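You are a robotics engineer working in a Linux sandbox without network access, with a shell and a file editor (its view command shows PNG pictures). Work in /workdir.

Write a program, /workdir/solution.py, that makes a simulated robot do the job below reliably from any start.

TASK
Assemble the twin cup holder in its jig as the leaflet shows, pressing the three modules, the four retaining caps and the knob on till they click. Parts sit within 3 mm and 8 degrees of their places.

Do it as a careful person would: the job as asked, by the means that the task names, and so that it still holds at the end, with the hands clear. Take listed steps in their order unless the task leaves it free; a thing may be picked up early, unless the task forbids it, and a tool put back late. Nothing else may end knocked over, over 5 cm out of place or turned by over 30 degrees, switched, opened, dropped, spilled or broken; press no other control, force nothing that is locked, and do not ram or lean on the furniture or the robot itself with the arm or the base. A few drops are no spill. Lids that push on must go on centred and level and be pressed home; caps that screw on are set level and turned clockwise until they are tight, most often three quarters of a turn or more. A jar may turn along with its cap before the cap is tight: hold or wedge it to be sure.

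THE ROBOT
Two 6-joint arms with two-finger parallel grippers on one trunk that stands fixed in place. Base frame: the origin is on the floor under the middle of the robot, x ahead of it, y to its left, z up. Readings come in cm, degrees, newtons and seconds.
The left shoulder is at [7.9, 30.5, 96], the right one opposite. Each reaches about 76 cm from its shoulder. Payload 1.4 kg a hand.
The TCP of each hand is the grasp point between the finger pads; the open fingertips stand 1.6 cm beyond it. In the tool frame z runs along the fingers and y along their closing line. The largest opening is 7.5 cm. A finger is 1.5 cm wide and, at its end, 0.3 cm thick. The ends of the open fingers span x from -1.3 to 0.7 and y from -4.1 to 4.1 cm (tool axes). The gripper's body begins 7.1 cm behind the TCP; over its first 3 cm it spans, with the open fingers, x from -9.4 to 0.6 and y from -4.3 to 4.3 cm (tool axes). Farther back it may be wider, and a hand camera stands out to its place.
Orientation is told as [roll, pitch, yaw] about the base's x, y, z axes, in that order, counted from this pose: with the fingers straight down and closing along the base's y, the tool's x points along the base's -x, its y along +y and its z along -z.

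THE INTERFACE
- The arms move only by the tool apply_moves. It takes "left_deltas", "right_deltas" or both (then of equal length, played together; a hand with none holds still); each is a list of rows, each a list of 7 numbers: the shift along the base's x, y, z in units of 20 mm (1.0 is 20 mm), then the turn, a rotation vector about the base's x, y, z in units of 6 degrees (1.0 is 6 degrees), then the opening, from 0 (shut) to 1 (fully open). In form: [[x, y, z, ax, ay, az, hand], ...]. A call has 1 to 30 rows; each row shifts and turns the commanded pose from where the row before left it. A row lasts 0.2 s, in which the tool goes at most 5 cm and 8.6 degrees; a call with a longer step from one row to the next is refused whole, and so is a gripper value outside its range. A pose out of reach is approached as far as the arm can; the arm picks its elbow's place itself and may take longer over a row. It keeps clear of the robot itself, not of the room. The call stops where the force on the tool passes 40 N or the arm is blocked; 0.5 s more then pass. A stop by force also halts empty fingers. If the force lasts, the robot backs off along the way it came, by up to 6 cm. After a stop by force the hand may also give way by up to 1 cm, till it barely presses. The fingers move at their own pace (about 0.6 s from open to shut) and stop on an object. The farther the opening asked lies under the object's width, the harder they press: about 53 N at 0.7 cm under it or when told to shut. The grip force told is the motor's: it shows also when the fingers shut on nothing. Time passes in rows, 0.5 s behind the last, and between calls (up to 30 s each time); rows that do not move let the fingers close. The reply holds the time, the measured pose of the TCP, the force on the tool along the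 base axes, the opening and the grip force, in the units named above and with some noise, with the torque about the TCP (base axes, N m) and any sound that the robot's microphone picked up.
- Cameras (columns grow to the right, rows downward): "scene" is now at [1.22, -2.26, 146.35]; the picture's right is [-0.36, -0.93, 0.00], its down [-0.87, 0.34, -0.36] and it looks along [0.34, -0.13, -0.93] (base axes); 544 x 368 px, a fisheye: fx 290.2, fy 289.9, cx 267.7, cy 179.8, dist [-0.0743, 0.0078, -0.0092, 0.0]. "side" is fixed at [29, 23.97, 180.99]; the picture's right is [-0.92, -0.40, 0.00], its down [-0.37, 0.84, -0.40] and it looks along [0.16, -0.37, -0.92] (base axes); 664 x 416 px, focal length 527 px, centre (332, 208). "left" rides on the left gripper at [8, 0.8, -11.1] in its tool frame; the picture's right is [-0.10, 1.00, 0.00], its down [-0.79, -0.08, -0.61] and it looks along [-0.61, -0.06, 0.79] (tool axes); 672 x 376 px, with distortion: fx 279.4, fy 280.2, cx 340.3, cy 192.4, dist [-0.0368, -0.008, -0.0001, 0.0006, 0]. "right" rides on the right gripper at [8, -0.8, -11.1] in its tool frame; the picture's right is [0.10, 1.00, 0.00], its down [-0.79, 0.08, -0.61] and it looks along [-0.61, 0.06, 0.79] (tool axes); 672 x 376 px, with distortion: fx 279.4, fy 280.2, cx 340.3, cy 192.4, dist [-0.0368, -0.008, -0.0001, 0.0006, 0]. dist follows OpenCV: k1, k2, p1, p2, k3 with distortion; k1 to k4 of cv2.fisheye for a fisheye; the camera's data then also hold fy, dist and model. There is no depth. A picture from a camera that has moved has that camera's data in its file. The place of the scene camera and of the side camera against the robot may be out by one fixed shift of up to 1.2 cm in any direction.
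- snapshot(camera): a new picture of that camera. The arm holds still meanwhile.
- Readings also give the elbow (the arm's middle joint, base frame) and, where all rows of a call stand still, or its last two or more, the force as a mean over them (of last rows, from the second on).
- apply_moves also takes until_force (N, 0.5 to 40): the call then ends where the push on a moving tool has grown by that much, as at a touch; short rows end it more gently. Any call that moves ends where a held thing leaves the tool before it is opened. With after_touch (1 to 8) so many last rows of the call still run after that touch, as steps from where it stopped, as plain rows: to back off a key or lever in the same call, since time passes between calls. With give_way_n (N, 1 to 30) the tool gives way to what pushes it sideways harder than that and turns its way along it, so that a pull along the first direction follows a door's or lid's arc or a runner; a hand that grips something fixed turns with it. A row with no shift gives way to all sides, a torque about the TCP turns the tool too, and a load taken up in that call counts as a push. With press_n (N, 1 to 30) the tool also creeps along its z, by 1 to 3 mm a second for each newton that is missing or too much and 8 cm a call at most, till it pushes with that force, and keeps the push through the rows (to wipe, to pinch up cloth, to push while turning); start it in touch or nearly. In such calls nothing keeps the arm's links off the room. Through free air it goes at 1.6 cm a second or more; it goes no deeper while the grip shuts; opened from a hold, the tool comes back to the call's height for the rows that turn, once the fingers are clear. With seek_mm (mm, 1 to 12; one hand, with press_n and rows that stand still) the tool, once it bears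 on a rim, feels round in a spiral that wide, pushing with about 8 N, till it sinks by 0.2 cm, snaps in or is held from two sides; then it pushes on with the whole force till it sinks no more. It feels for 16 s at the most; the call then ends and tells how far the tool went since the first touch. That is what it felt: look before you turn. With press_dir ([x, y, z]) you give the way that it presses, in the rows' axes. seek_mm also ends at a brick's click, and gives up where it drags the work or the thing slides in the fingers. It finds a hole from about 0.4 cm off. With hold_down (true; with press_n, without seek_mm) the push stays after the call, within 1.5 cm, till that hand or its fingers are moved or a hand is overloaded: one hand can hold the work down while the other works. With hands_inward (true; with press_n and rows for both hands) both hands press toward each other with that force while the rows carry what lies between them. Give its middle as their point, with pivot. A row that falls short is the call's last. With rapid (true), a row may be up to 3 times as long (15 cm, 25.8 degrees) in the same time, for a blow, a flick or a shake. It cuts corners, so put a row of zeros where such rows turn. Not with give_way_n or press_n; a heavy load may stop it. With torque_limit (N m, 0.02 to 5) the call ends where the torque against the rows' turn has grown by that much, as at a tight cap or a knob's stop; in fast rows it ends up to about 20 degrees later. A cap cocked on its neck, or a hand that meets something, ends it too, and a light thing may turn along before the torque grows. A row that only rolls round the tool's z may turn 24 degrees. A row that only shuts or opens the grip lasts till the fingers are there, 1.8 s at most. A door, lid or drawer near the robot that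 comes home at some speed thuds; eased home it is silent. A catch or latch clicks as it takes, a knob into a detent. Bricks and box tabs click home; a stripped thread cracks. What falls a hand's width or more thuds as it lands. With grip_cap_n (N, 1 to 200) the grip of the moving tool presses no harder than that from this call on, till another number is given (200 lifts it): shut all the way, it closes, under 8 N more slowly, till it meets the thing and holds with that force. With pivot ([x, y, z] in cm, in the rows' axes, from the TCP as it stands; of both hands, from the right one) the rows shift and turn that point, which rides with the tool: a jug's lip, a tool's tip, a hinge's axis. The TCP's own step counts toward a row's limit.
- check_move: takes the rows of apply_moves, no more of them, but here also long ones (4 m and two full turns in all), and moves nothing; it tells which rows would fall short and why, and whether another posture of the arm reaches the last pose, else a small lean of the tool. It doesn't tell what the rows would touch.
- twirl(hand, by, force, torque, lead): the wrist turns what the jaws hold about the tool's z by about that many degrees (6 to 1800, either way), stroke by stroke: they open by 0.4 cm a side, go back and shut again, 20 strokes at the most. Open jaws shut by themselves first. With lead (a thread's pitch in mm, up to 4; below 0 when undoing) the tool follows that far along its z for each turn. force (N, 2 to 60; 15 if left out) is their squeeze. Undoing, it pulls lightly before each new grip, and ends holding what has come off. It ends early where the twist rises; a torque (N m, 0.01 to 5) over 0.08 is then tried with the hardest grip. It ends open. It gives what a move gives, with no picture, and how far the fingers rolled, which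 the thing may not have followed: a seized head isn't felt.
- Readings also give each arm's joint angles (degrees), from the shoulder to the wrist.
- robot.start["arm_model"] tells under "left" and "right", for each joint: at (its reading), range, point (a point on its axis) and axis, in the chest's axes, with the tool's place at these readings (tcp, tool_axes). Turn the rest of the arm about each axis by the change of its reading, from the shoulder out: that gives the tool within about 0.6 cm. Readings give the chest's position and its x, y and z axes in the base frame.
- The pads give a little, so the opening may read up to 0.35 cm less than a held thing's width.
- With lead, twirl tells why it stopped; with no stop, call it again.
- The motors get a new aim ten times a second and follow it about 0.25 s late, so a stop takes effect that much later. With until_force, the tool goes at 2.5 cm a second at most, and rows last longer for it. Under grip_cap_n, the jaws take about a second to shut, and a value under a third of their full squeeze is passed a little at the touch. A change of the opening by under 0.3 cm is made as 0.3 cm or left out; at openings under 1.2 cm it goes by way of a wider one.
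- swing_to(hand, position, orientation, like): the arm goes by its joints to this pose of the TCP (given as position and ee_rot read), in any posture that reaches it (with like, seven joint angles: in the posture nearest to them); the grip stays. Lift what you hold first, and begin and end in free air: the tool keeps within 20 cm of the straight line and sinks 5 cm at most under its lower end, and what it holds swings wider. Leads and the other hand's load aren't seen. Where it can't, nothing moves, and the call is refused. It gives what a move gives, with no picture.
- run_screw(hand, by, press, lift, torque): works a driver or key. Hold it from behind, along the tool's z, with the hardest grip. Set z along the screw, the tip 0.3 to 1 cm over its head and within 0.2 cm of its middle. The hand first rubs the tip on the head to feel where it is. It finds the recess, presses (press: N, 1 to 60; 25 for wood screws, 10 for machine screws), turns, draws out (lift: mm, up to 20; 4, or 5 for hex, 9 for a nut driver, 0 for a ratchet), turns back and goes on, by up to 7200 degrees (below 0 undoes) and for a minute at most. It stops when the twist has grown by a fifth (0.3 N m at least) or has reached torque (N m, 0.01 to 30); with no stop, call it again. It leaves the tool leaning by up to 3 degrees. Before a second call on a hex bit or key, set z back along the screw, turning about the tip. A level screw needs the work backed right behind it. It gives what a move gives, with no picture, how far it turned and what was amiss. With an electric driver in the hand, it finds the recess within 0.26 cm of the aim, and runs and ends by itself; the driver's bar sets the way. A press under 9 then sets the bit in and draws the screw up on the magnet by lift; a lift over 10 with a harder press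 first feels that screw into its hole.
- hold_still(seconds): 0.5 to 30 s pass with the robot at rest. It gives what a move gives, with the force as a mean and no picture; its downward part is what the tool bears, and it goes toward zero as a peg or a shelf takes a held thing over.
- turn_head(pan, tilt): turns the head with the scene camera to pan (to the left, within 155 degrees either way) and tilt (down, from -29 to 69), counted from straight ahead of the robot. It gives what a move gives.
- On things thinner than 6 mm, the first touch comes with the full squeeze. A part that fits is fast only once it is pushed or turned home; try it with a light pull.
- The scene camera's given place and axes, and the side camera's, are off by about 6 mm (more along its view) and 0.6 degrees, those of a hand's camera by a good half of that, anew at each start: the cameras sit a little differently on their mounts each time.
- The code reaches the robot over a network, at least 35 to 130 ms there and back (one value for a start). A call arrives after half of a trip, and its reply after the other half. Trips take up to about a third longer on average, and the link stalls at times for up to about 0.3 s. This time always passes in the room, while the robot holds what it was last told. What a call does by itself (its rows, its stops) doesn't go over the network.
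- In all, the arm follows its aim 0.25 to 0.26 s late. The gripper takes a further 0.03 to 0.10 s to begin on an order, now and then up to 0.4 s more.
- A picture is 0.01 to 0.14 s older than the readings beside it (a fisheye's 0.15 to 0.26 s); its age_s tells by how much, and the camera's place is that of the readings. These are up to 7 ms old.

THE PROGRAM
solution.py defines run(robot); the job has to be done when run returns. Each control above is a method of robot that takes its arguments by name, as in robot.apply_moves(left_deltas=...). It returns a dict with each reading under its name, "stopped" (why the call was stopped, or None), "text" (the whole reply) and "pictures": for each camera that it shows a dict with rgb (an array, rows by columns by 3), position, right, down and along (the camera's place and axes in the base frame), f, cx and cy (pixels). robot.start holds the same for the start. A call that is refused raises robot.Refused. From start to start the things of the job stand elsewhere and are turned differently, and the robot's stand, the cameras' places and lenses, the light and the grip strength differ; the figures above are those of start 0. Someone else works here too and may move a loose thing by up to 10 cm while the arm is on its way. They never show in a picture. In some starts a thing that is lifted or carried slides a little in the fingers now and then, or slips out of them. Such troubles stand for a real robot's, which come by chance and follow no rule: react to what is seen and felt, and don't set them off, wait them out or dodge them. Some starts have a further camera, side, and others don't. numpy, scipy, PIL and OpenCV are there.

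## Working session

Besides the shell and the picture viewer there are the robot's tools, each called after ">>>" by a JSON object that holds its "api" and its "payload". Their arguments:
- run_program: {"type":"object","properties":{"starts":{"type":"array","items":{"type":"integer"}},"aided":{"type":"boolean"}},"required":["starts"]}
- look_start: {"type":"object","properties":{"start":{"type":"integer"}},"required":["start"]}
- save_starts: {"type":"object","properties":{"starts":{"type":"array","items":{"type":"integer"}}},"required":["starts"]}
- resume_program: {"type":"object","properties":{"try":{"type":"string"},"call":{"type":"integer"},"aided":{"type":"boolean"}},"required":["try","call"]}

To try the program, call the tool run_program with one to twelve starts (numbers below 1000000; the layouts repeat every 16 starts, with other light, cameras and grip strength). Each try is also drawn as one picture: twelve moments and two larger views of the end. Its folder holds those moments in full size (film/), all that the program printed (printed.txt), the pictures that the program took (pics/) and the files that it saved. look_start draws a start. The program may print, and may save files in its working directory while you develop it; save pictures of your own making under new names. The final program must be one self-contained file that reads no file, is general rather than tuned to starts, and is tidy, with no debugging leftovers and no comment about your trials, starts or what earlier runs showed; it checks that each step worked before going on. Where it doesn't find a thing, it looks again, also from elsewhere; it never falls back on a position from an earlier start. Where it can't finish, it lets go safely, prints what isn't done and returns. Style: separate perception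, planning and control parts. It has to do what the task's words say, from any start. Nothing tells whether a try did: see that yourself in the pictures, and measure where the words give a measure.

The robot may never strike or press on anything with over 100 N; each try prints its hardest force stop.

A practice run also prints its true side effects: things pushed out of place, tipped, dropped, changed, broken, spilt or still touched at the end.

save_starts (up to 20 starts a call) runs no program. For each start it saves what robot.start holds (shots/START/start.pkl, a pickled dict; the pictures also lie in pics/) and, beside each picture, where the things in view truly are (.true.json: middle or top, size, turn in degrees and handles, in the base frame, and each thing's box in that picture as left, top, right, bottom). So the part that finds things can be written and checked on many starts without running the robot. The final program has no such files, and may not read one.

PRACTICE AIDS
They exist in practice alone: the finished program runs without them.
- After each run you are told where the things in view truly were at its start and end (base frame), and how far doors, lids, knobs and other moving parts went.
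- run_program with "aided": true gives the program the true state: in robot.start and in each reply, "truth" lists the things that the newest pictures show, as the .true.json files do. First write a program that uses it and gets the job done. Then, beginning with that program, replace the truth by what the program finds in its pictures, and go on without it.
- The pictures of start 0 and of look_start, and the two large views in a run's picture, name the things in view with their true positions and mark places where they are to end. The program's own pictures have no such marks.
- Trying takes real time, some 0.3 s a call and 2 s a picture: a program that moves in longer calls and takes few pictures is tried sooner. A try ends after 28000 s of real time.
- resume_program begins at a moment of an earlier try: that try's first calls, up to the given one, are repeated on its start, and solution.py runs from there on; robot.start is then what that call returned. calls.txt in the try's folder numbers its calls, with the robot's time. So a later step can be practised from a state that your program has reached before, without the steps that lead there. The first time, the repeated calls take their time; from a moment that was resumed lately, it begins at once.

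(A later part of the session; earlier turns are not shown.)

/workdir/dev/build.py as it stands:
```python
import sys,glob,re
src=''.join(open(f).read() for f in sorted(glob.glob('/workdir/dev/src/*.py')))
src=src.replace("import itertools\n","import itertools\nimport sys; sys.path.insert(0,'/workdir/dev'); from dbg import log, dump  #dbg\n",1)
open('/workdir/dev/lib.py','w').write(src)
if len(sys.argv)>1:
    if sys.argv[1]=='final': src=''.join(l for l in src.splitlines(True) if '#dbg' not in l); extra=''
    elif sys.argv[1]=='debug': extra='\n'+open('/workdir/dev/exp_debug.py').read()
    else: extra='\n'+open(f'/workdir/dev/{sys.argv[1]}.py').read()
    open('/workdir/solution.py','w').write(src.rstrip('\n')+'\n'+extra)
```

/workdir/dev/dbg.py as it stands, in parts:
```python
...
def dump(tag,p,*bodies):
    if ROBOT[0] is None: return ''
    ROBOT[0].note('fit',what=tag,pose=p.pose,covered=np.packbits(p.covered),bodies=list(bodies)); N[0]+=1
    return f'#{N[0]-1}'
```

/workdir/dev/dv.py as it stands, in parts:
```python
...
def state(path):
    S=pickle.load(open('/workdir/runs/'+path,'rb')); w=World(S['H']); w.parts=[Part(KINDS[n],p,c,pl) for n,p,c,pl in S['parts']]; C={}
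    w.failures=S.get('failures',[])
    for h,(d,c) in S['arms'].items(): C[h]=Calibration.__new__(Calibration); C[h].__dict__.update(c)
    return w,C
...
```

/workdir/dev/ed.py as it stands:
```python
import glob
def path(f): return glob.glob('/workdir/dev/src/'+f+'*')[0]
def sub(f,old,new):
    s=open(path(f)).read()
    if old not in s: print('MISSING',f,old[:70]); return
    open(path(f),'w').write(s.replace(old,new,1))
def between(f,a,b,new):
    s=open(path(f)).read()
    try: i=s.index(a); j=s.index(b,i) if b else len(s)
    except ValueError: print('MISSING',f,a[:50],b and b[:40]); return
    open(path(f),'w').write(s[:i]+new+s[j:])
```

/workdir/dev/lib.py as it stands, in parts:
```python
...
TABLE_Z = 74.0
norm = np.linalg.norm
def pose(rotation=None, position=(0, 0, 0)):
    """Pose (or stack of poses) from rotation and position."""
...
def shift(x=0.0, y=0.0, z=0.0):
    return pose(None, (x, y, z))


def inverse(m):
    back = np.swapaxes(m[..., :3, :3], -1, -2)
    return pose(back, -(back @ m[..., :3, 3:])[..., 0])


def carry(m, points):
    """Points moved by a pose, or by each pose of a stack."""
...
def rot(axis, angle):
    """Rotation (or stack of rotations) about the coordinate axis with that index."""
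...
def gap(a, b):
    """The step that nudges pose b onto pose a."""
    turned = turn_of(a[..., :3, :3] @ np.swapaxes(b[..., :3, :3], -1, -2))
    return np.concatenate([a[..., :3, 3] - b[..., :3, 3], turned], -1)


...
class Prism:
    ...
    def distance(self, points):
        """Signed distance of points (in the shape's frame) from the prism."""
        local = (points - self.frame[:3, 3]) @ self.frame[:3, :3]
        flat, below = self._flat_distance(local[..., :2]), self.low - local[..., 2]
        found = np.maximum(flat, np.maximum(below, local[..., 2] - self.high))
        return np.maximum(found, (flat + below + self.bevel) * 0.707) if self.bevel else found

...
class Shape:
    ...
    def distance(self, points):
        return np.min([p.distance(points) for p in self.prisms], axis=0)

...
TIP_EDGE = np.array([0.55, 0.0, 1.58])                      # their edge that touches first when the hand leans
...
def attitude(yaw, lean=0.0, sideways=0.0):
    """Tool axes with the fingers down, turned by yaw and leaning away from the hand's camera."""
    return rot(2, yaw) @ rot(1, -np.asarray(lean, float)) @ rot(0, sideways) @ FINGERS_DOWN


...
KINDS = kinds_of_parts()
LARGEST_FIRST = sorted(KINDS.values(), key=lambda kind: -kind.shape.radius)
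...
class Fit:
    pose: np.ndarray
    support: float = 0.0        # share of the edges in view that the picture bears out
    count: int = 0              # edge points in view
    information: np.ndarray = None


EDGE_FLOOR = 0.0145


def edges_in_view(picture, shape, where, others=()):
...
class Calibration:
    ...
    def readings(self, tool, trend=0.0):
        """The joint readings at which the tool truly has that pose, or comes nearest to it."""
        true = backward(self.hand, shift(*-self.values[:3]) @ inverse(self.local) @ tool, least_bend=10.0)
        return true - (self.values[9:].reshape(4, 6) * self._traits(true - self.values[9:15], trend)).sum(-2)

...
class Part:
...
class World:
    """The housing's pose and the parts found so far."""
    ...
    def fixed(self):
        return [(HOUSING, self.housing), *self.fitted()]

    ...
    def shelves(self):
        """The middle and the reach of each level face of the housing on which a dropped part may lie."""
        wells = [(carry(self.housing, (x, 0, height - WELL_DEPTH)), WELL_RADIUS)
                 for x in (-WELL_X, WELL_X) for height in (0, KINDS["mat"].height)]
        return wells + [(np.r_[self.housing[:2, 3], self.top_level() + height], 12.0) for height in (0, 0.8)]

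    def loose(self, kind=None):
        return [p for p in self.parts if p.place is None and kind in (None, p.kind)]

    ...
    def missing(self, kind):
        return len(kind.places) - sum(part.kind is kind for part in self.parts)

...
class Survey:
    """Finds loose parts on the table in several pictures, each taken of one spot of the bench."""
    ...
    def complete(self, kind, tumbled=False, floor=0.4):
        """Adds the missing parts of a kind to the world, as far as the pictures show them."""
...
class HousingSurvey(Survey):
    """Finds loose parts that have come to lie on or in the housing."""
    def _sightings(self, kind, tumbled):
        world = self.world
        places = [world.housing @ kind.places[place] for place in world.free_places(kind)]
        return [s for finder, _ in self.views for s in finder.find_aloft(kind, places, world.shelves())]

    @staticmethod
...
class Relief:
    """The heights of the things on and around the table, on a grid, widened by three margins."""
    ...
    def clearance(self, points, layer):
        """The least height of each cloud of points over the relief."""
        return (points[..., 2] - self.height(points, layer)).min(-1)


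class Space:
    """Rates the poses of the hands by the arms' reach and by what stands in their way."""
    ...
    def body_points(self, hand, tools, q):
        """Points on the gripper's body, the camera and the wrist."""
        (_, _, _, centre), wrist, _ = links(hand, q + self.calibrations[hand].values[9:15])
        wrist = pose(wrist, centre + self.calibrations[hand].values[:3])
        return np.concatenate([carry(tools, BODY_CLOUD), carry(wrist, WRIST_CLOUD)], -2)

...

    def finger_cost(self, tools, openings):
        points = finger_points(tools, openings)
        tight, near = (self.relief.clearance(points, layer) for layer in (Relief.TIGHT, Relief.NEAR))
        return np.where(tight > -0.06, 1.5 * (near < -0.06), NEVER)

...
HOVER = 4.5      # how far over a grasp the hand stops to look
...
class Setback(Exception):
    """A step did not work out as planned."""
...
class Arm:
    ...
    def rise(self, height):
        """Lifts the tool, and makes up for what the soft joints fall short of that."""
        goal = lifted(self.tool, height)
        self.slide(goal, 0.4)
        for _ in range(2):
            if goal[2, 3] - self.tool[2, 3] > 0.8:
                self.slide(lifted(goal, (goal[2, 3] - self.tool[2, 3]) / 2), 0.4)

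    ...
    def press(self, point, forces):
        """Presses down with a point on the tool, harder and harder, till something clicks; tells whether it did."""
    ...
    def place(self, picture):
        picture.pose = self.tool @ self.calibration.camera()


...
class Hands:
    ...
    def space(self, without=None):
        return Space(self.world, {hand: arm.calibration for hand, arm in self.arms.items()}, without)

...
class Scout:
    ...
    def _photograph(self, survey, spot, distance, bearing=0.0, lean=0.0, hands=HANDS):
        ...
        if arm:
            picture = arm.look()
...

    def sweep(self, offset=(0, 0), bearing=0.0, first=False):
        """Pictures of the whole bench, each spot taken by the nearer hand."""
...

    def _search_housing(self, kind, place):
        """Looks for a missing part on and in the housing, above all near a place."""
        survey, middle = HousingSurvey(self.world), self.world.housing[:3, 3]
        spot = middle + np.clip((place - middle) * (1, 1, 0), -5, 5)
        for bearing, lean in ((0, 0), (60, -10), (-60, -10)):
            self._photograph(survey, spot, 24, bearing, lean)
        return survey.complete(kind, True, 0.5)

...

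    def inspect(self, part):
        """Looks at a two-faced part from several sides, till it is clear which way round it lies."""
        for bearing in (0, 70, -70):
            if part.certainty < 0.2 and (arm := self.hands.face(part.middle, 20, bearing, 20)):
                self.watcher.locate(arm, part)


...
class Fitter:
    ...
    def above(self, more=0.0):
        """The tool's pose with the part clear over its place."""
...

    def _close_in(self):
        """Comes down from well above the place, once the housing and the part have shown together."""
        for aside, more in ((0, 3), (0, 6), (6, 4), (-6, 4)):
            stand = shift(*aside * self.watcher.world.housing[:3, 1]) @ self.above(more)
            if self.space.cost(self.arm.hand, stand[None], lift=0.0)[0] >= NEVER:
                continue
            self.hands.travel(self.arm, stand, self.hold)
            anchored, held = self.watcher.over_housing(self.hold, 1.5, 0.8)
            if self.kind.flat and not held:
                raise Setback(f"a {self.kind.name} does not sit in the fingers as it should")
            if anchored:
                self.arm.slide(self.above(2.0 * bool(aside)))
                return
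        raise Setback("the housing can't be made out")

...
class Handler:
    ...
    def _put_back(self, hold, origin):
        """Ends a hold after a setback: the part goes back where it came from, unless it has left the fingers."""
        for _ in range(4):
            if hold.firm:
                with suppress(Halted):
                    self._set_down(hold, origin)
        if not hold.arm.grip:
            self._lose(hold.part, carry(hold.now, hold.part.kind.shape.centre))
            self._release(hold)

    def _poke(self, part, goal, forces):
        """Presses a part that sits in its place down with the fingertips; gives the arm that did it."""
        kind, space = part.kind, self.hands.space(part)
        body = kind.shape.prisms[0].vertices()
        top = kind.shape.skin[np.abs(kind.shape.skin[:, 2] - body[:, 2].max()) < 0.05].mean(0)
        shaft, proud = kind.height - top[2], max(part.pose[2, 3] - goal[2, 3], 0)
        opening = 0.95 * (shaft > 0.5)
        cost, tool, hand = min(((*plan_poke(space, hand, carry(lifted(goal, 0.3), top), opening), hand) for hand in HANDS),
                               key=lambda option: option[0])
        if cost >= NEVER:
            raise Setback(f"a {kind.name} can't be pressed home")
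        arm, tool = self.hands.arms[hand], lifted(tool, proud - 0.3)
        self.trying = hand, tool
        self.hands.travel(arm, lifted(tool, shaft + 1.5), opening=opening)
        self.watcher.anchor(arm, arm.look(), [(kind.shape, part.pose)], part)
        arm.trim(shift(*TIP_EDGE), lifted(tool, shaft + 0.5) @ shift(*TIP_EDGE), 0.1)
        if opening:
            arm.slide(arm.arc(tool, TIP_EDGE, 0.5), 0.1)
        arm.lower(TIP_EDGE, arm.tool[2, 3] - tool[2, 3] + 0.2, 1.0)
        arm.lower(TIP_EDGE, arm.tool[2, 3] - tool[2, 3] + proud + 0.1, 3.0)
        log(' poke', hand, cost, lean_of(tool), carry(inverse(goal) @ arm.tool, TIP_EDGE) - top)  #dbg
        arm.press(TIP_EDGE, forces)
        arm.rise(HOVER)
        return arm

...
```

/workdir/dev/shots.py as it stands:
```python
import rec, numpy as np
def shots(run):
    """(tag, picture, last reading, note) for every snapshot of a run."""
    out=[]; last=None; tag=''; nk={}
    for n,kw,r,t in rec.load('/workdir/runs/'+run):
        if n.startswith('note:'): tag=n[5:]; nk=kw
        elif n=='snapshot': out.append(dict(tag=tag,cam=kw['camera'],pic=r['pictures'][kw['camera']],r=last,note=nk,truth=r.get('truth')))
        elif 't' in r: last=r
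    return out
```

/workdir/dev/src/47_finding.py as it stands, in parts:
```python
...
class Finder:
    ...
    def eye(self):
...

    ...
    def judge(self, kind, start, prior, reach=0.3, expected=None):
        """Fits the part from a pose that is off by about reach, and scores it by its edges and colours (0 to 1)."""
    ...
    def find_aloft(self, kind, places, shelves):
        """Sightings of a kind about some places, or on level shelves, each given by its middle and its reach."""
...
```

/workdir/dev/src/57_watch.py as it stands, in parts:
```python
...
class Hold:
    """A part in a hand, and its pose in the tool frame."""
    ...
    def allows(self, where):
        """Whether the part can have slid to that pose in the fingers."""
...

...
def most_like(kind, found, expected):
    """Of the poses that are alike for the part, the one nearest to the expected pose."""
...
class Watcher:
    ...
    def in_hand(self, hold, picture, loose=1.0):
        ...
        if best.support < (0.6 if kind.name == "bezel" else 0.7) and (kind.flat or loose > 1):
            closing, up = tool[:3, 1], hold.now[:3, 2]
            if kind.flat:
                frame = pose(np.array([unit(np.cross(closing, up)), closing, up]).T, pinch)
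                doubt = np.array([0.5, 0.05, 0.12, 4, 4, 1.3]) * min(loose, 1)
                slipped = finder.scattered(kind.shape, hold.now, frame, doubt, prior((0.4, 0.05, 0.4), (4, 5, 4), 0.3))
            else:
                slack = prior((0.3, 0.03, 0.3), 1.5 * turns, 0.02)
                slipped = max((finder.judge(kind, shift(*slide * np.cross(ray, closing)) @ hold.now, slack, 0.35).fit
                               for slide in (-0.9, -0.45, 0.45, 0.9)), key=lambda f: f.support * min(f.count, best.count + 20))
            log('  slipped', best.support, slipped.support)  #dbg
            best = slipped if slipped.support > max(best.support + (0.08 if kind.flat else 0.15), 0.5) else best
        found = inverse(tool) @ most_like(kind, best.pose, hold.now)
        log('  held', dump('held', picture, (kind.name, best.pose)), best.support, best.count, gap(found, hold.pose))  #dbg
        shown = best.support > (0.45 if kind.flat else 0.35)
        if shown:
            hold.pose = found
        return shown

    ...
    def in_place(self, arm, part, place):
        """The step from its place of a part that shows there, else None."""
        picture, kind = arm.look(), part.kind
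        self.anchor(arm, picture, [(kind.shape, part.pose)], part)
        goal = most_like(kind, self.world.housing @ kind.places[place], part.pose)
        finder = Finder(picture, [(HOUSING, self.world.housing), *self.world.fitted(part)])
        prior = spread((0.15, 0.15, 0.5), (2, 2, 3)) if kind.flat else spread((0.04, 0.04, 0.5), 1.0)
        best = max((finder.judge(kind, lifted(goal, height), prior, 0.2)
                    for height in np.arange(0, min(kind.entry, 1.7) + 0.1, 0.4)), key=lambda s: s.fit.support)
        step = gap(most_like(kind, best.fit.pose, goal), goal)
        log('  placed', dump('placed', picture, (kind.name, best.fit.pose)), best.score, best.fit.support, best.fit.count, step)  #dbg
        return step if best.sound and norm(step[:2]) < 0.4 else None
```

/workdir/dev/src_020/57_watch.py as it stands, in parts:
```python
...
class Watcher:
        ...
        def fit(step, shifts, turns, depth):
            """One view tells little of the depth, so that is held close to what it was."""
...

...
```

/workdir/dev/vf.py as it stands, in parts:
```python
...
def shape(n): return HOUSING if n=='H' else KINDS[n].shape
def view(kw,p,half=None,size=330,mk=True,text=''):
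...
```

```bash
cd /workdir/dev; python - <<'E'
from ed import *
sub('40_','''    information: np.ndarray = None
''','''    information: np.ndarray = None

    def merit(self, count):
        """Its support, marked down if far fewer edges than that count are in view."""
        return self.support * min(1.0, self.count / (0.7 * count + 1))
''')
between('57_','''                slipped = max((finder.judge(kind, shift(*slide''','''        if shown:''','''                slipped = max((finder.judge(kind, shift(*slide * np.cross(ray, closing)) @ hold.now, slack, 0.35).fit
                               for slide in (-0.9, -0.45, 0.45, 0.9)), key=lambda f: f.support * min(f.count, best.count + 20))
            log('  slipped', best.support, slipped.support)  #dbg
            if slipped.merit(best.count) > max(best.support + (0.08 if kind.flat else 0.15), 0.5):
                best = slipped
        found = inverse(tool) @ most_like(kind, best.pose, hold.now)
        log('  held', dump('held', picture, (kind.name, best.pose)), best.support, best.count, gap(found, hold.pose))  #dbg
        shown = best.support > (0.45 if kind.flat else 0.35) and hold.allows(found)
''')
sub('57_','''        return step if best.sound and norm(step[:2]) < 0.4 else None''','''        return step if best.sound and norm(step[:2]) < 0.4 and step[2] > -0.6 else None''')
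# --- put back by the pose in which the part was taken
sub('85_','''        """Ends a hold after a setback: the part goes back where it came from, unless it has left the fingers."""
''','''        """Ends a hold after a setback: the part goes back where it came from, unless it has left the fingers."""
        hold.pose = hold.first
''')
sub('80_','''            if anchored:
                self.arm.slide(self.above(2.0 * bool(aside)))''','''            if anchored:
                if self.space.collides(self.arm.hand, self.above()):
                    raise Setback(f"a {self.kind.name} has slid too far in the fingers")
                self.arm.slide(self.above(2.0 * bool(aside)))''')
sub('60_','''    def finger_cost(self''','''    def collides(self, hand, tool):
        points = self.body_points(hand, tool, self.calibrations[hand].readings(tool))
        return self.relief.clearance(points, Relief.NEAR) < 0.3

    def finger_cost(self''')
# --- nothing under the fingertips
sub('85_','''        arm.press(TIP_EDGE, forces)
        arm.rise(HOVER)
        return arm''','''        if carry(inverse(goal) @ arm.tool, TIP_EDGE)[2] > top[2] - 0.3:
            arm.press(TIP_EDGE, forces)
        arm.rise(HOVER)
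        return arm''')
# --- parts aloft must rest on something
sub('55_','''    def loose(self, kind=None):''','''    def bears(self, kind, where):
        """Whether a part at that pose would rest on the housing or on what is fitted, neither sunk nor afloat."""
        points = carry(where, kind.shape.skin)
        free = np.min([shape.distance(carry(inverse(there), points)) for shape, there in self.fixed()], 0)
        return free.min() < 0.7 and (free < -0.6).mean() < 0.05

    def loose(self, kind=None):''')
sub('58_','''        return [s for finder, _ in self.views for s in finder.find_aloft(kind, places, world.shelves())]''',
'''        return [s for finder, _ in self.views for s in finder.find_aloft(kind, places, world.shelves())
                if world.bears(kind, s.fit.pose)]''')
between('72_','''    def _search_housing(self''','''    def inspect(self''','''    def _search_housing(self, kind, place, floor):
        """Looks for a missing part on and in the housing, above all near a place."""
        survey, middle = HousingSurvey(self.world), self.world.housing[:3, 3]
        spot = middle + np.clip((place - middle) * (1, 1, 0), -5, 5)
        for bearing, lean in ((0, 0), (60, -10), (-60, -10)):
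            self._photograph(survey, spot, 24, bearing, lean)
        return survey.complete(kind, True, floor)

    def search(self, kind, place=None):
        """Looks for a missing part: about the place where it was last, on the housing, then over the whole bench."""
        survey, housing = Survey(self.world), self.world.housing
        for bearing in () if place is None else (0, 60, -60):
            self._photograph(survey, np.r_[place[:2], TABLE_Z], 30, bearing)
            for other in LARGEST_FIRST:
                survey.complete(other, True, 0.6)
            if not self.world.missing(kind):
                return
        over = place is not None and (np.abs(carry(inverse(housing), place)[:2]) < (14, 8)).all()
        if over and self._search_housing(kind, place, 0.7):
            return
        for offset, bearing, floor, aloft in (((0, 0), -30, 0.55, 0.7), ((5, -4), 30, 0.4, 0.38)):
            survey.views += self.sweep(offset, bearing).views
            if survey.complete(kind, True, floor) or self._search_housing(kind, housing[:3, 3], aloft):
                return

''')
E
echo '{"all":null}' > cfg.json; python build.py debug; python - <<'E'
from dv import *
import vf
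# offline check of Hold.allows and World.bears
w,C=state('021_start25/state_110.pkl')
for n,c in (('cap',(5.64,-2.48,-3.3)),('cap',(-.6,-11.6,.88)),('cap',(5.31,.45,2.28)),('cap',(.51,-3.77,2.63)),('charger',(.35,-4.51,-.94)),('charger',(0,-4,-.05)),('charger',(0,-4,1.5))):
    K=KINDS[n]; print(n,c,w.bears(K,w.housing@shift(*(np.array(c)-K.shape.centre))))
sp=Space(w,C); print(sp.collides('right',pose(attitude(0,10),w.housing[:3,3]+(0,0,5))),sp.collides('right',pose(attitude(0,10),w.housing[:3,3]+(0,0,-5))))
h=Hold(None,Part(KINDS['bezel'],np.eye(4)),pose(rot(0,180),(0,0,1.5)),1)
print(h.allows(h.pose),h.allows(shift(1.5)@h.pose),h.allows(shift(2.5)@h.pose),h.allows(h.pose@pose(rot(0,20))))
E
```

```text
cap (5.64, -2.48, -3.3) True
cap (-0.6, -11.6, 0.88) False
cap (5.31, 0.45, 2.28) False
cap (0.51, -3.77, 2.63) True
charger (0.35, -4.51, -0.94) False
charger (0, -4, -0.05) True
charger (0, -4, 1.5) True
False True
True True False False
```

>>> {"api": "run_program", "payload": {"starts": [32,39,40,42,44,45,46,47,37,43], "aided": true}}

```text
start 32: the program ran to its end; ended at 1647 s after 1009 calls; force stops 1, the hardest at 40 N; side effects: none; picture: runs/022_start32/film.png
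truly, at the start (base frame, cm): blue well mat middle [41.3, 3.1, 74.4], turned 157.0 degrees; white light ring middle [59.1, 2.6, 74.4], turned 18.0 degrees; blue well mat middle [44.0, 15.5, 74.4], turned 63.0 degrees; white light ring middle [65.6, -39.3, 74.4], turned 86.0 degrees; orange grip finger middle [38.9, -21.6, 75.4], turned 28.0 degrees; orange grip finger middle [69.2, 7.1, 75.4], turned 62.0 degrees; orange grip finger middle [51.4, 11.9, 75.4], turned -92.0 degrees; orange grip finger middle [70.3, -1.2, 75.4], turned 152.0 degrees; orange grip finger middle [50.3, 7.5, 75.4], turned -14.0 degrees; orange grip finger middle [62.9, 13.5, 75.4], turned 179.0 degrees; black trim bezel middle [67.0, -17.5, 74.4], turned -90.0 degrees; black charger module middle [55.8, -44.2, 75.0], turned 15.0 degrees; yellow lamp module middle [47.7, -41.3, 74.7], turned -141.0 degrees; green dimmer module middle [38.2, -29.1, 74.9], turned -49.0 degrees; silver dimmer knob middle [35.8, -34.9, 74.7], turned -1.0 degrees; white retaining cap middle [35.6, -39.1, 74.6], turned 57.0 degrees
truly, at the end (base frame, cm): blue well mat middle [50.3, -11.9, 75.3], turned 91.0 degrees; white light ring middle [50.4, -11.8, 80.4], turned -134.0 degrees; blue well mat middle [50.3, -23.3, 75.3], turned 92.0 degrees; white light ring middle [50.3, -23.2, 80.4], turned 69.0 degrees; orange grip finger middle [50.4, -27.5, 79.3], turned -90.0 degrees; orange grip finger middle [46.2, -23.3, 79.3], turned -180.0 degrees; orange grip finger middle [50.5, -7.6, 79.3], turned 90.0 degrees; orange grip finger middle [54.7, -11.9, 79.3], turned 1.0 degrees; orange grip finger middle [46.2, -11.9, 79.3], turned 179.0 degrees; orange grip finger middle [54.7, -23.2, 79.3], turned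 0.0 degrees; black trim bezel middle [50.4, -17.6, 81.2], turned -90.0 degrees; black charger module middle [46.4, -17.5, 79.9], turned -90.0 degrees; yellow lamp module middle [50.4, -17.5, 79.3], turned -90.0 degrees; green dimmer module middle [54.4, -17.5, 80.2], turned -180.0 degrees; silver dimmer knob middle [54.4, -17.5, 82.5], turned -29.0 degrees; white retaining cap middle [46.0, -7.5, 82.3], turned 32.0 degrees

start 39: the program ran to its end; ended at 1605 s after 1021 calls; force stops 0; side effects: none; picture: runs/022_start39/film.png
truly, at the start (base frame, cm): blue well mat middle [41.3, 16.8, 74.4], turned -113.0 degrees; white light ring middle [69.3, 8.4, 74.4], turned -116.0 degrees; blue well mat middle [57.1, 8.5, 74.4], turned -117.0 degrees; white light ring middle [59.0, -34.3, 74.4], turned -175.0 degrees; orange grip finger middle [43.0, 3.7, 75.4], turned -81.0 degrees; orange grip finger middle [41.0, 25.5, 75.4], turned -8.0 degrees; orange grip finger middle [56.4, 23.0, 75.4], turned 99.0 degrees; orange grip finger middle [35.7, 4.8, 75.4], turned -138.0 degrees; orange grip finger middle [56.9, 16.7, 75.4], turned 127.0 degrees; orange grip finger middle [74.3, 17.9, 75.4], turned -137.0 degrees; black trim bezel middle [70.1, -14.3, 74.4], turned -91.0 degrees; black charger module middle [50.3, -38.8, 75.0], turned 140.0 degrees; yellow lamp module middle [65.0, -43.5, 74.7], turned 145.0 degrees; green dimmer module middle [47.8, -28.3, 74.9], turned 157.0 degrees; silver dimmer knob middle [39.6, -23.4, 74.7], turned 148.0 degrees; white retaining cap middle [56.2, -27.1, 74.6], turned -100.0 degrees
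truly, at the end (base frame, cm): blue well mat middle [50.4, -18.3, 75.3], turned 92.0 degrees; white light ring middle [50.5, -7.0, 80.4], turned -15.0 degrees; blue well mat middle [50.5, -7.0, 75.3], turned 90.0 degrees; white light ring middle [50.5, -18.3, 80.4], turned -175.0 degrees; orange grip finger middle [46.3, -6.8, 79.3], turned 180.0 degrees; orange grip finger middle [54.8, -6.9, 79.3], turned 0.0 degrees; orange grip finger middle [50.4, -22.5, 79.3], turned -90.0 degrees; orange grip finger middle [46.2, -18.3, 79.3], turned 180.0 degrees; orange grip finger middle [50.6, -2.6, 79.3], turned 90.0 degrees; orange grip finger middle [54.7, -18.3, 79.3], turned 0.0 degrees; black trim bezel middle [50.4, -12.6, 81.2], turned -90.0 degrees; black charger module middle [46.5, -12.5, 79.9], turned 90.0 degrees; yellow lamp module middle [50.5, -12.6, 79.3], turned 90.0 degrees; green dimmer module middle [54.5, -12.6, 80.2], turned 180.0 degrees; silver dimmer knob middle [54.5, -12.6, 82.5], turned 24.0 degrees; white retaining cap middle [54.8, -22.6, 82.3], turned -100.0 degrees

start 40: the program ran to its end; ended at 1484 s after 931 calls; force stops 0; side effects: none; picture: runs/022_start40/film.png
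truly, at the start (base frame, cm): blue well mat middle [38.6, 7.1, 74.4], turned -65.0 degrees; white light ring middle [69.1, 10.1, 74.4], turned -169.0 degrees; blue well mat middle [55.7, 7.1, 74.4], turned -65.0 degrees; white light ring middle [69.0, -32.9, 74.4], turned -81.0 degrees; orange grip finger middle [41.7, -13.2, 75.4], turned 95.0 degrees; orange grip finger middle [36.0, -0.4, 75.4], turned -2.0 degrees; orange grip finger middle [39.1, 15.0, 75.4], turned 7.0 degrees; orange grip finger middle [58.9, 18.2, 75.4], turned 16.0 degrees; orange grip finger middle [54.6, 24.2, 75.4], turned 57.0 degrees; orange grip finger middle [53.5, 17.5, 75.4], turned -11.0 degrees; black trim bezel middle [67.1, -13.2, 74.4], turned -98.0 degrees; black charger module middle [49.9, -33.4, 75.0], turned 29.0 degrees; yellow lamp module middle [76.8, -42.1, 74.7], turned -16.0 degrees; green dimmer module middle [45.2, -40.3, 74.9], turned -177.0 degrees; silver dimmer knob middle [57.2, -33.3, 74.7], turned -70.0 degrees; white retaining cap middle [35.7, -27.4, 74.6], turned 17.0 degrees
truly, at the end (base frame, cm): blue well mat middle [50.4, -6.9, 75.3], turned -91.0 degrees; white light ring middle [50.3, -18.2, 80.4], turned 103.0 degrees; blue well mat middle [50.3, -18.3, 75.3], turned 91.0 degrees; white light ring middle [50.5, -6.7, 80.4], turned -129.0 degrees; orange grip finger middle [46.2, -6.9, 79.3], turned 180.0 degrees; orange grip finger middle [50.4, -22.5, 79.3], turned -90.0 degrees; orange grip finger middle [46.2, -18.2, 79.3], turned 180.0 degrees; orange grip finger middle [54.7, -18.2, 79.3], turned 0.0 degrees; orange grip finger middle [54.7, -6.8, 79.3], turned 0.0 degrees; orange grip finger middle [50.4, -2.6, 79.3], turned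 90.0 degrees; black trim bezel middle [50.4, -12.5, 81.2], turned -90.0 degrees; black charger module middle [46.4, -12.5, 79.9], turned -90.0 degrees; yellow lamp module middle [50.4, -12.5, 79.3], turned 90.0 degrees; green dimmer module middle [54.5, -12.5, 80.2], turned 90.0 degrees; silver dimmer knob middle [54.5, -12.6, 82.5], turned -175.0 degrees; white retaining cap middle [54.8, -22.5, 82.3], turned -35.0 degrees

start 42: the program ran to its end; ended at 1372 s after 875 calls; force stops 0; side effects: none; picture: runs/022_start42/film.png
truly, at the start (base frame, cm): blue well mat middle [47.5, 2.4, 74.4], turned 110.0 degrees; white light ring middle [68.3, -4.7, 74.4], turned -99.0 degrees; blue well mat middle [57.3, -2.5, 74.4], turned -90.0 degrees; white light ring middle [71.4, -43.2, 74.4], turned -94.0 degrees; orange grip finger middle [39.7, 4.2, 75.4], turned -148.0 degrees; orange grip finger middle [42.1, -6.3, 75.4], turned 132.0 degrees; orange grip finger middle [65.4, 9.3, 75.4], turned -82.0 degrees; orange grip finger middle [36.3, -1.3, 75.4], turned 26.0 degrees; orange grip finger middle [50.5, 12.4, 75.4], turned 178.0 degrees; orange grip finger middle [35.2, 11.0, 75.4], turned -127.0 degrees; black trim bezel middle [68.7, -22.8, 74.4], turned -91.0 degrees; black charger module middle [46.7, -44.4, 75.0], turned 113.0 degrees; yellow lamp module middle [62.2, -40.2, 74.7], turned -171.0 degrees; green dimmer module middle [41.7, -50.8, 74.9], turned -10.0 degrees; silver dimmer knob middle [38.0, -41.1, 74.7], turned 168.0 degrees; white retaining cap middle [60.7, -55.3, 74.6], turned 118.0 degrees
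truly, at the end (base frame, cm): blue well mat middle [50.4, -28.3, 75.3], turned 89.0 degrees; white light ring middle [50.5, -16.8, 80.4], turned 111.0 degrees; blue well mat middle [50.4, -16.8, 75.3], turned -90.0 degrees; white light ring middle [50.3, -28.2, 80.4], turned -107.0 degrees; orange grip finger middle [46.2, -28.2, 79.3], turned 179.0 degrees; orange grip finger middle [50.6, -12.6, 79.3], turned 89.0 degrees; orange grip finger middle [50.4, -32.5, 79.3], turned -91.0 degrees; orange grip finger middle [46.3, -16.8, 79.3], turned 179.0 degrees; orange grip finger middle [54.8, -16.8, 79.3], turned -1.0 degrees; orange grip finger middle [54.7, -28.3, 79.3], turned 0.0 degrees; black trim bezel middle [50.5, -22.5, 81.2], turned -90.0 degrees; black charger module middle [46.5, -22.5, 79.9], turned -91.0 degrees; yellow lamp module middle [50.5, -22.5, 79.3], turned -91.0 degrees; green dimmer module middle [54.5, -22.5, 80.2], turned 89.0 degrees; silver dimmer knob middle [54.5, -22.5, 82.5], turned 101.0 degrees; white retaining cap middle [46.2, -12.5, 82.3], turned -62.0 degrees

start 44: the program ran to its end; ended at 1535 s after 964 calls; force stops 0; side effects: none; picture: runs/022_start44/film.png
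truly, at the start (base frame, cm): blue well mat middle [38.0, -17.8, 74.4], turned 104.0 degrees; white light ring middle [68.2, 9.1, 74.4], turned -98.0 degrees; blue well mat middle [40.1, 6.5, 74.4], turned 23.0 degrees; white light ring middle [59.6, -32.5, 74.4], turned -104.0 degrees; orange grip finger middle [45.4, 21.3, 75.4], turned -150.0 degrees; orange grip finger middle [35.0, 13.6, 75.4], turned 174.0 degrees; orange grip finger middle [56.8, 4.3, 75.4], turned 111.0 degrees; orange grip finger middle [50.0, 8.2, 75.4], turned -141.0 degrees; orange grip finger middle [52.8, 20.8, 75.4], turned -131.0 degrees; orange grip finger middle [59.7, 17.9, 75.4], turned 50.0 degrees; black trim bezel middle [67.0, -12.5, 74.4], turned -90.0 degrees; black charger module middle [76.3, -42.1, 75.0], turned -175.0 degrees; yellow lamp module middle [39.1, -35.4, 74.7], turned 51.0 degrees; green dimmer module middle [59.7, -42.4, 74.9], turned -147.0 degrees; silver dimmer knob middle [49.5, -31.1, 74.7], turned 63.0 degrees; white retaining cap middle [53.2, -43.7, 74.6], turned -12.0 degrees
truly, at the end (base frame, cm): blue well mat middle [50.4, -18.2, 75.3], turned 92.0 degrees; white light ring middle [50.5, -6.7, 80.4], turned 155.0 degrees; blue well mat middle [50.4, -6.9, 75.3], turned -90.0 degrees; white light ring middle [50.5, -18.2, 80.4], turned -102.0 degrees; orange grip finger middle [54.7, -6.8, 79.3], turned 0.0 degrees; orange grip finger middle [46.2, -18.2, 79.3], turned -180.0 degrees; orange grip finger middle [46.3, -6.8, 79.3], turned -180.0 degrees; orange grip finger middle [50.5, -2.6, 79.3], turned 90.0 degrees; orange grip finger middle [54.7, -18.2, 79.3], turned 0.0 degrees; orange grip finger middle [50.5, -22.5, 79.3],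 turned -90.0 degrees; black trim bezel middle [50.5, -12.5, 81.2], turned -90.0 degrees; black charger module middle [46.5, -12.5, 79.9], turned 90.0 degrees; yellow lamp module middle [50.5, -12.5, 79.3], turned 90.0 degrees; green dimmer module middle [54.5, -12.5, 80.2], turned -180.0 degrees; silver dimmer knob middle [54.5, -12.5, 82.5], turned -71.0 degrees; white retaining cap middle [54.9, -2.5, 82.3], turned 36.0 degrees

start 45: the program ran to its end; ended at 1432 s after 949 calls; force stops 0; side effects: none; picture: runs/022_start45/film.png
truly, at the start (base frame, cm): blue well mat middle [43.1, 5.4, 74.4], turned -12.0 degrees; white light ring middle [59.3, 12.9, 74.4], turned -27.0 degrees; blue well mat middle [46.8, 24.8, 74.4], turned 41.0 degrees; white light ring middle [59.0, -34.1, 74.4], turned 14.0 degrees; orange grip finger middle [73.6, 10.0, 75.4], turned -179.0 degrees; orange grip finger middle [40.7, -18.4, 75.4], turned -147.0 degrees; orange grip finger middle [34.8, 18.3, 75.4], turned -94.0 degrees; orange grip finger middle [41.3, -1.5, 75.4], turned 87.0 degrees; orange grip finger middle [35.8, 10.2, 75.4], turned 128.0 degrees; orange grip finger middle [52.4, 4.0, 75.4], turned -43.0 degrees; black trim bezel middle [65.1, -8.5, 74.4], turned -88.0 degrees; black charger module middle [35.4, -22.9, 75.0], turned 29.0 degrees; yellow lamp module middle [68.3, -40.5, 74.7], turned -73.0 degrees; green dimmer module middle [55.7, -42.4, 74.9], turned -8.0 degrees; silver dimmer knob middle [37.0, -35.9, 74.7], turned -117.0 degrees; white retaining cap middle [48.5, -30.4, 74.6], turned 14.0 degrees
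truly, at the end (base frame, cm): blue well mat middle [50.4, -6.9, 75.3], turned -90.0 degrees; white light ring middle [50.4, -6.8, 80.4], turned -42.0 degrees; blue well mat middle [50.4, -18.3, 75.3], turned -89.0 degrees; white light ring middle [50.4, -18.2, 80.4], turned 66.0 degrees; orange grip finger middle [54.7, -18.2, 79.3], turned -1.0 degrees; orange grip finger middle [46.2, -18.2, 79.3], turned 180.0 degrees; orange grip finger middle [54.7, -6.9, 79.3], turned 0.0 degrees; orange grip finger middle [46.2, -6.9, 79.3], turned -180.0 degrees; orange grip finger middle [50.5, -2.6, 79.3], turned 90.0 degrees; orange grip finger middle [50.4, -22.5, 79.3], turned -90.0 degrees; black trim bezel middle [50.4, -12.6, 81.2], turned -90.0 degrees; black charger module middle [46.4, -12.5, 79.9], turned 90.0 degrees; yellow lamp module middle [50.4, -12.5, 79.3], turned -90.0 degrees; green dimmer module middle [54.5, -12.6, 80.2], turned -90.0 degrees; silver dimmer knob middle [54.5, -12.6, 82.5], turned -162.0 degrees; white retaining cap middle [46.0, -22.5, 82.3], turned 11.0 degrees

start 46: the program ran to its end; ended at 1508 s after 966 calls; force stops 0; side effects: none; picture: runs/022_start46/film.png
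truly, at the start (base frame, cm): blue well mat middle [48.0, 30.8, 74.4], turned -30.0 degrees; white light ring middle [70.0, 12.5, 74.4], turned -75.0 degrees; blue well mat middle [56.6, 13.5, 74.4], turned -29.0 degrees; white light ring middle [62.6, -29.0, 74.4], turned -115.0 degrees; orange grip finger middle [44.0, 7.1, 75.4], turned -165.0 degrees; orange grip finger middle [69.1, 21.4, 75.4], turned -160.0 degrees; orange grip finger middle [38.8, 0.1, 75.4], turned -41.0 degrees; orange grip finger middle [38.4, 11.0, 75.4], turned -155.0 degrees; orange grip finger middle [47.3, 13.3, 75.4], turned 49.0 degrees; orange grip finger middle [50.2, 22.2, 75.4], turned 6.0 degrees; black trim bezel middle [69.0, -8.3, 74.4], turned -77.0 degrees; black charger module middle [40.1, -7.7, 75.0], turned -65.0 degrees; yellow lamp module middle [38.5, -37.4, 74.7], turned 42.0 degrees; green dimmer module middle [74.0, -37.0, 74.9], turned 18.0 degrees; silver dimmer knob middle [42.4, -28.4, 74.7], turned 164.0 degrees; white retaining cap middle [37.8, -21.9, 74.6], turned 130.0 degrees
truly, at the end (base frame, cm): blue well mat middle [50.4, -13.4, 75.3], turned 90.0 degrees; white light ring middle [50.6, -1.8, 80.4], turned 85.0 degrees; blue well mat middle [50.5, -1.8, 75.3], turned -89.0 degrees; white light ring middle [50.4, -13.2, 80.4], turned -103.0 degrees; orange grip finger middle [46.2, -13.2, 79.3], turned 180.0 degrees; orange grip finger middle [54.8, -1.9, 79.3], turned 0.0 degrees; orange grip finger middle [46.3, -1.9, 79.3], turned -180.0 degrees; orange grip finger middle [50.4, -17.5, 79.3], turned -91.0 degrees; orange grip finger middle [50.5, 2.4, 79.3], turned 89.0 degrees; orange grip finger middle [54.7, -13.3, 79.3], turned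 0.0 degrees; black trim bezel middle [50.5, -7.6, 81.2], turned -90.0 degrees; black charger module middle [46.5, -7.5, 79.9], turned 90.0 degrees; yellow lamp module middle [50.5, -7.6, 79.3], turned 90.0 degrees; green dimmer module middle [54.5, -7.6, 80.2], turned 180.0 degrees; silver dimmer knob middle [54.5, -7.6, 82.5], turned -89.0 degrees; white retaining cap middle [55.0, 2.4, 82.3], turned 10.0 degrees

start 47: the program ran to its end; ended at 1322 s after 826 calls; force stops 0; side effects: none; picture: runs/022_start47/film.png
truly, at the start (base frame, cm): blue well mat middle [47.5, 28.9, 74.4], turned -89.0 degrees; white light ring middle [64.0, 6.8, 74.4], turned -94.0 degrees; blue well mat middle [49.0, 12.1, 74.4], turned -89.0 degrees; white light ring middle [57.8, -32.5, 74.4], turned -91.0 degrees; orange grip finger middle [46.8, 3.7, 75.4], turned -155.0 degrees; orange grip finger middle [53.0, 21.8, 75.4], turned -39.0 degrees; orange grip finger middle [56.5, 7.9, 75.4], turned -159.0 degrees; orange grip finger middle [61.2, 19.2, 75.4], turned -78.0 degrees; orange grip finger middle [35.5, -3.7, 75.4], turned 72.0 degrees; orange grip finger middle [41.5, 8.7, 75.4], turned -126.0 degrees; black trim bezel middle [67.2, -11.2, 74.4], turned -88.0 degrees; black charger module middle [38.3, -27.8, 75.0], turned -147.0 degrees; yellow lamp module middle [76.8, -41.1, 74.7], turned -80.0 degrees; green dimmer module middle [67.2, -36.5, 74.9], turned -16.0 degrees; silver dimmer knob middle [53.9, -40.4, 74.7], turned -88.0 degrees; white retaining cap middle [48.4, -31.6, 74.6], turned 93.0 degrees
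truly, at the end (base frame, cm): blue well mat middle [50.5, -18.2, 75.3], turned 90.0 degrees; white light ring middle [50.5, -6.8, 80.4], turned 179.0 degrees; blue well mat middle [50.5, -6.8, 75.3], turned 91.0 degrees; white light ring middle [50.3, -18.2, 80.4], turned -78.0 degrees; orange grip finger middle [46.1, -6.8, 79.3], turned 180.0 degrees; orange grip finger middle [54.7, -6.8, 79.3], turned 0.0 degrees; orange grip finger middle [50.4, -2.6, 79.3], turned 90.0 degrees; orange grip finger middle [54.7, -18.2, 79.3], turned 0.0 degrees; orange grip finger middle [50.4, -22.5, 79.3], turned -90.0 degrees; orange grip finger middle [46.2, -18.2, 79.3], turned 180.0 degrees; black trim bezel middle [50.4, -12.5, 81.2], turned -90.0 degrees; black charger module middle [46.4, -12.5, 79.9], turned 90.0 degrees; yellow lamp module middle [50.4, -12.5, 79.3], turned 90.0 degrees; green dimmer module middle [54.4, -12.5, 80.2], turned -180.0 degrees; silver dimmer knob middle [53.9, -40.4, 74.7], turned -88.0 degrees; white retaining cap middle [54.8, -22.5, 82.3], turned 77.0 degrees
le "solution.py", line 3012, in fit_one
    raise Impasse(f"a {kind.name} does not get into the housing ({trouble})")
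<run_path>.Impasse: a cap does not get into the housing (a cap lies out of reach)

start 37: the program ran to its end; ended at 1412 s after 924 calls; force stops 0; side effects: none; picture: runs/022_start37/film.png
truly, at the start (base frame, cm): blue well mat middle [37.2, -23.5, 74.4], turned -62.0 degrees; white light ring middle [66.8, 10.4, 74.4], turned -88.0 degrees; blue well mat middle [79.1, 15.6, 74.4], turned 156.0 degrees; white light ring middle [68.7, -38.1, 74.4], turned 156.0 degrees; orange grip finger middle [71.4, 19.4, 75.4], turned 69.0 degrees; orange grip finger middle [47.8, 1.7, 75.4], turned -8.0 degrees; orange grip finger middle [52.1, 9.4, 75.4], turned 137.0 degrees; orange grip finger middle [40.3, 11.5, 75.4], turned -95.0 degrees; orange grip finger middle [51.8, 28.2, 75.4], turned 139.0 degrees; orange grip finger middle [46.0, 12.3, 75.4], turned -112.0 degrees; black trim bezel middle [68.9, -12.0, 74.4], turned -86.0 degrees; black charger module middle [51.6, -32.6, 75.0], turned -48.0 degrees; yellow lamp module middle [53.5, -39.8, 74.7], turned 68.0 degrees; green dimmer module middle [45.6, -31.8, 74.9], turned 124.0 degrees; silver dimmer knob middle [57.8, -30.3, 74.7], turned 120.0 degrees; white retaining cap middle [38.0, -9.4, 74.6], turned -24.0 degrees
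truly, at the end (base frame, cm): blue well mat middle [50.5, -18.3, 75.3], turned -89.0 degrees; white light ring middle [50.5, -6.8, 80.4], turned 168.0 degrees; blue well mat middle [50.4, -6.9, 75.3], turned 91.0 degrees; white light ring middle [50.5, -18.2, 80.4], turned -145.0 degrees; orange grip finger middle [54.8, -18.2, 79.3], turned 1.0 degrees; orange grip finger middle [50.4, -2.6, 79.3], turned 90.0 degrees; orange grip finger middle [46.2, -6.9, 79.3], turned -179.0 degrees; orange grip finger middle [50.6, -22.5, 79.3], turned -89.0 degrees; orange grip finger middle [54.7, -6.8, 79.3], turned 0.0 degrees; orange grip finger middle [46.3, -18.2, 79.3], turned -179.0 degrees; black trim bezel middle [50.6, -12.5, 81.2], turned -89.0 degrees; black charger module middle [46.5, -12.6, 79.9], turned 91.0 degrees; yellow lamp module middle [50.5, -12.5, 79.3], turned -90.0 degrees; green dimmer module middle [54.5, -12.5, 80.2], turned -89.0 degrees; silver dimmer knob middle [54.6, -12.5, 82.5], turned 135.0 degrees; white retaining cap middle [46.0, -2.6, 82.3], turned 70.0 degrees

start 43: the program ran to its end; ended at 1626 s after 1017 calls; force stops 0; side effects: none; picture: runs/022_start43/film.png
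truly, at the start (base frame, cm): blue well mat middle [55.3, 13.5, 74.4], turned 7.0 degrees; white light ring middle [68.1, 5.7, 74.4], turned 178.0 degrees; blue well mat middle [36.5, -18.6, 74.4], turned 113.0 degrees; white light ring middle [67.5, -37.3, 74.4], turned 60.0 degrees; orange grip finger middle [57.3, 3.5, 75.4], turned -29.0 degrees; orange grip finger middle [39.8, -8.0, 75.4], turned 154.0 degrees; orange grip finger middle [74.0, 15.7, 75.4], turned -23.0 degrees; orange grip finger middle [35.2, -3.9, 75.4], turned -128.0 degrees; orange grip finger middle [60.0, 26.3, 75.4], turned -4.0 degrees; orange grip finger middle [38.0, 8.0, 75.4], turned -144.0 degrees; black trim bezel middle [68.4, -12.6, 74.4], turned -86.0 degrees; black charger module middle [37.0, -33.8, 75.0], turned -58.0 degrees; yellow lamp module middle [35.4, -26.5, 74.7], turned -167.0 degrees; green dimmer module middle [44.1, -38.9, 74.9], turned -85.0 degrees; silver dimmer knob middle [50.8, -31.1, 74.7], turned -82.0 degrees; white retaining cap middle [35.0, -44.4, 74.6], turned 19.0 degrees
truly, at the end (base frame, cm): blue well mat middle [50.6, -6.9, 75.3], turned 90.0 degrees; white light ring middle [50.6, -6.8, 80.4], turned 63.0 degrees; blue well mat middle [50.4, -18.2, 75.3], turned 90.0 degrees; white light ring middle [50.4, -18.2, 80.4], turned 108.0 degrees; orange grip finger middle [50.4, -22.4, 79.3], turned -90.0 degrees; orange grip finger middle [46.3, -6.7, 79.3], turned 179.0 degrees; orange grip finger middle [54.7, -18.2, 79.3], turned -1.0 degrees; orange grip finger middle [46.2, -18.1, 79.3], turned 179.0 degrees; orange grip finger middle [54.8, -6.9, 79.3], turned 0.0 degrees; orange grip finger middle [50.6, -2.6, 79.3], turned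 90.0 degrees; black trim bezel middle [50.6, -12.5, 81.2], turned -90.0 degrees; black charger module middle [46.5, -12.5, 79.9], turned 89.0 degrees; yellow lamp module middle [50.5, -12.5, 79.3], turned 89.0 degrees; green dimmer module middle [54.5, -12.5, 80.2], turned -90.0 degrees; silver dimmer knob middle [54.5, -12.6, 82.5], turned 169.0 degrees; white retaining cap middle [55.0, -2.5, 82.3], turned 139.0 degrees
```

```bash
cd /workdir/dev; cat sm.py; python sm.py 022 | cut -c1-600; grep -c DONE ../runs/022_*/out.txt
```

```text
"""python sm.py RUN: one-line-per-start summary"""
import sys,glob,re
for d in sorted(glob.glob(f'/workdir/runs/{sys.argv[1]}_*')):
    out=[]; att=0; plans=0
    for l in open(d+'/out.txt'):
        w=l.split()
        if len(w)<2: continue
        if w[1]=='plan': plans+=1
        if w[1]=='ATTEMPT': att+=1
        if w[1]=='DONE': out.append(f'{w[2][:2]}{plans}/{att}'); att=plans=0
        if w[1]=='SETBACK': out.append(f'<{w[0]} '+re.sub(r'.*\(.(.*).\)',r'\1',l.strip())[:44]+'>')
        if w[1]=='HALT': out.append(f'<{w[0]} HALT {" ".join(w[2:5])}>')
        if w[1] in('CRASH','END','REFUSED'): out.append(w[1]+w[0])
    print(d.split('/')[-1],*out)
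022_start32 ma1/1 ma2/1 gr1/2 gr2/1 <328 a grip finger is not where it should be> gr3/1 gr2/1 gr2/1 gr4/1 di2/2 la3/1 ch3/2 ri2/1 ri1/1 be1/1 ca1/4 ca1/1 ca1/1 <1461 a cap is not where it should be> <1464 HALT stopped in row> <1472 a cap is not where it should be> <1491 a cap is not where it should be> <1503 a cap is not where it should be> ca6/2 kn1/1 END1647
022_start37 ma1/1 ma5/1 gr1/1 gr1/1 gr1/1 gr1/1 gr2/1 gr2/1 di4/1 la3/1 ch2/1 ri2/1 ri2/1 be2/1 ca1/1 ca1/1 ca1/1 ca1/3 kn1/2 END1412
022_start39 ma2/1 ma2/1 gr1/1 gr1/1 gr1/1 gr2/1 gr3/1 gr2/1 di4/4 la3/1 ch3/2 ri1/1 ri2/2 be3/1 ca1/1 ca1/2 ca1/1 ca1/1 kn1/2 END1605
022_start40 ma3/1 ma1/1 <246 the grip missed a grip finger> <250 a grip finger is not where it should be> gr3/1 gr1/1 gr2/1 gr2/1 gr2/1 gr2/1 di2/2 la3/1 ch3/2 ri2/1 ri2/1 <1155 HALT stopped in row> <1159 ight hand): the held thing left the tool; th> be1/1 ca1/1 ca1/1 ca1/1 ca1/1 kn1/1 END1484
022_start42 ma1/1 ma1/1 gr1/1 <206 the grip missed a grip finger> gr2/1 gr1/1 gr2/1 gr2/1 gr2/1 di4/1 la3/1 ch3/1 ri2/1 ri2/1 <994 the grip missed a bezel> be4/1 ca1/1 ca1/1 ca1/1 ca2/2 kn1/2 END1372
022_start43 ma1/1 ma2/1 gr1/1 gr2/1 gr1/1 gr1/1 gr2/2 gr2/3 di3/2 la3/1 ch2/1 ri2/1 ri2/1 <1161 HALT stopped in row> <1167 ight hand): the held thing left the tool; th> be3/3 ca1/1 ca1/3 ca1/2 <1542 HALT stopped in row> ca2/2 kn1/2 END1626
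022_start44 ma1/2 ma1/1 gr1/1 gr1/1 gr2/1 gr2/1 gr2/1 gr2/1 di3/1 la3/1 ch6/2 ri1/2 ri2/1 <1088 the grip missed a bezel> <1110 the grip missed a bezel> be7/1 ca1/1 ca1/1 ca1/6 ca1/1 kn1/1 END1535
022_start45 ma1/1 ma2/1 gr1/1 gr1/1 gr2/1 <341 a grip finger is not where it should be> gr2/1 gr2/2 gr2/1 di3/2 la4/1 ch2/1 ri1/1 ri1/1 <1052 HALT out of reach> <1052 out of reach> be2/1 ca1/2 ca1/1 ca1/2 ca2/3 kn1/2 END1432
022_start46 ma1/6 ma4/1 gr1/1 gr1/1 gr1/1 gr1/1 gr2/1 gr2/1 di4/1 la3/1 ch2/1 ri1/1 ri2/1 be2/1 ca1/1 ca1/1 ca1/1 ca1/1 kn1/6 END1508
022_start47 <108 the grip missed a mat> ma4/1 ma2/1 gr1/1 gr1/1 gr1/1 gr1/1 gr2/1 gr2/1 di3/1 la4/1 ch2/1 ri1/1 ri2/1 be2/1 ca1/1 ca1/1 <1240 HALT stopped in row> <1257 a cap is not where it should be> <1261 a cap lies out of reach> <1261 a cap lies out of reach> ca4/2 <1322 a cap lies out of reach> <1322 a cap lies out of reach> <1322 a cap lies out of reach> <1322 a cap lies out of reach> <1322 a cap lies out of reach> <1322 a cap lies out of reach> <1322 a cap lies out of reach> <1322 a cap lies out of reach> <1322 a cap lies out of reach> <1322 a cap lies out of reach> <1322 a cap lies out
../runs/022_start32/out.txt:19
../runs/022_start37/out.txt:19
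../runs/022_start39/out.txt:19
../runs/022_start40/out.txt:19
../runs/022_start42/out.txt:19
../runs/022_start43/out.txt:19
../runs/022_start44/out.txt:19
../runs/022_start45/out.txt:19
../runs/022_start46/out.txt:19
../runs/022_start47/out.txt:18
```

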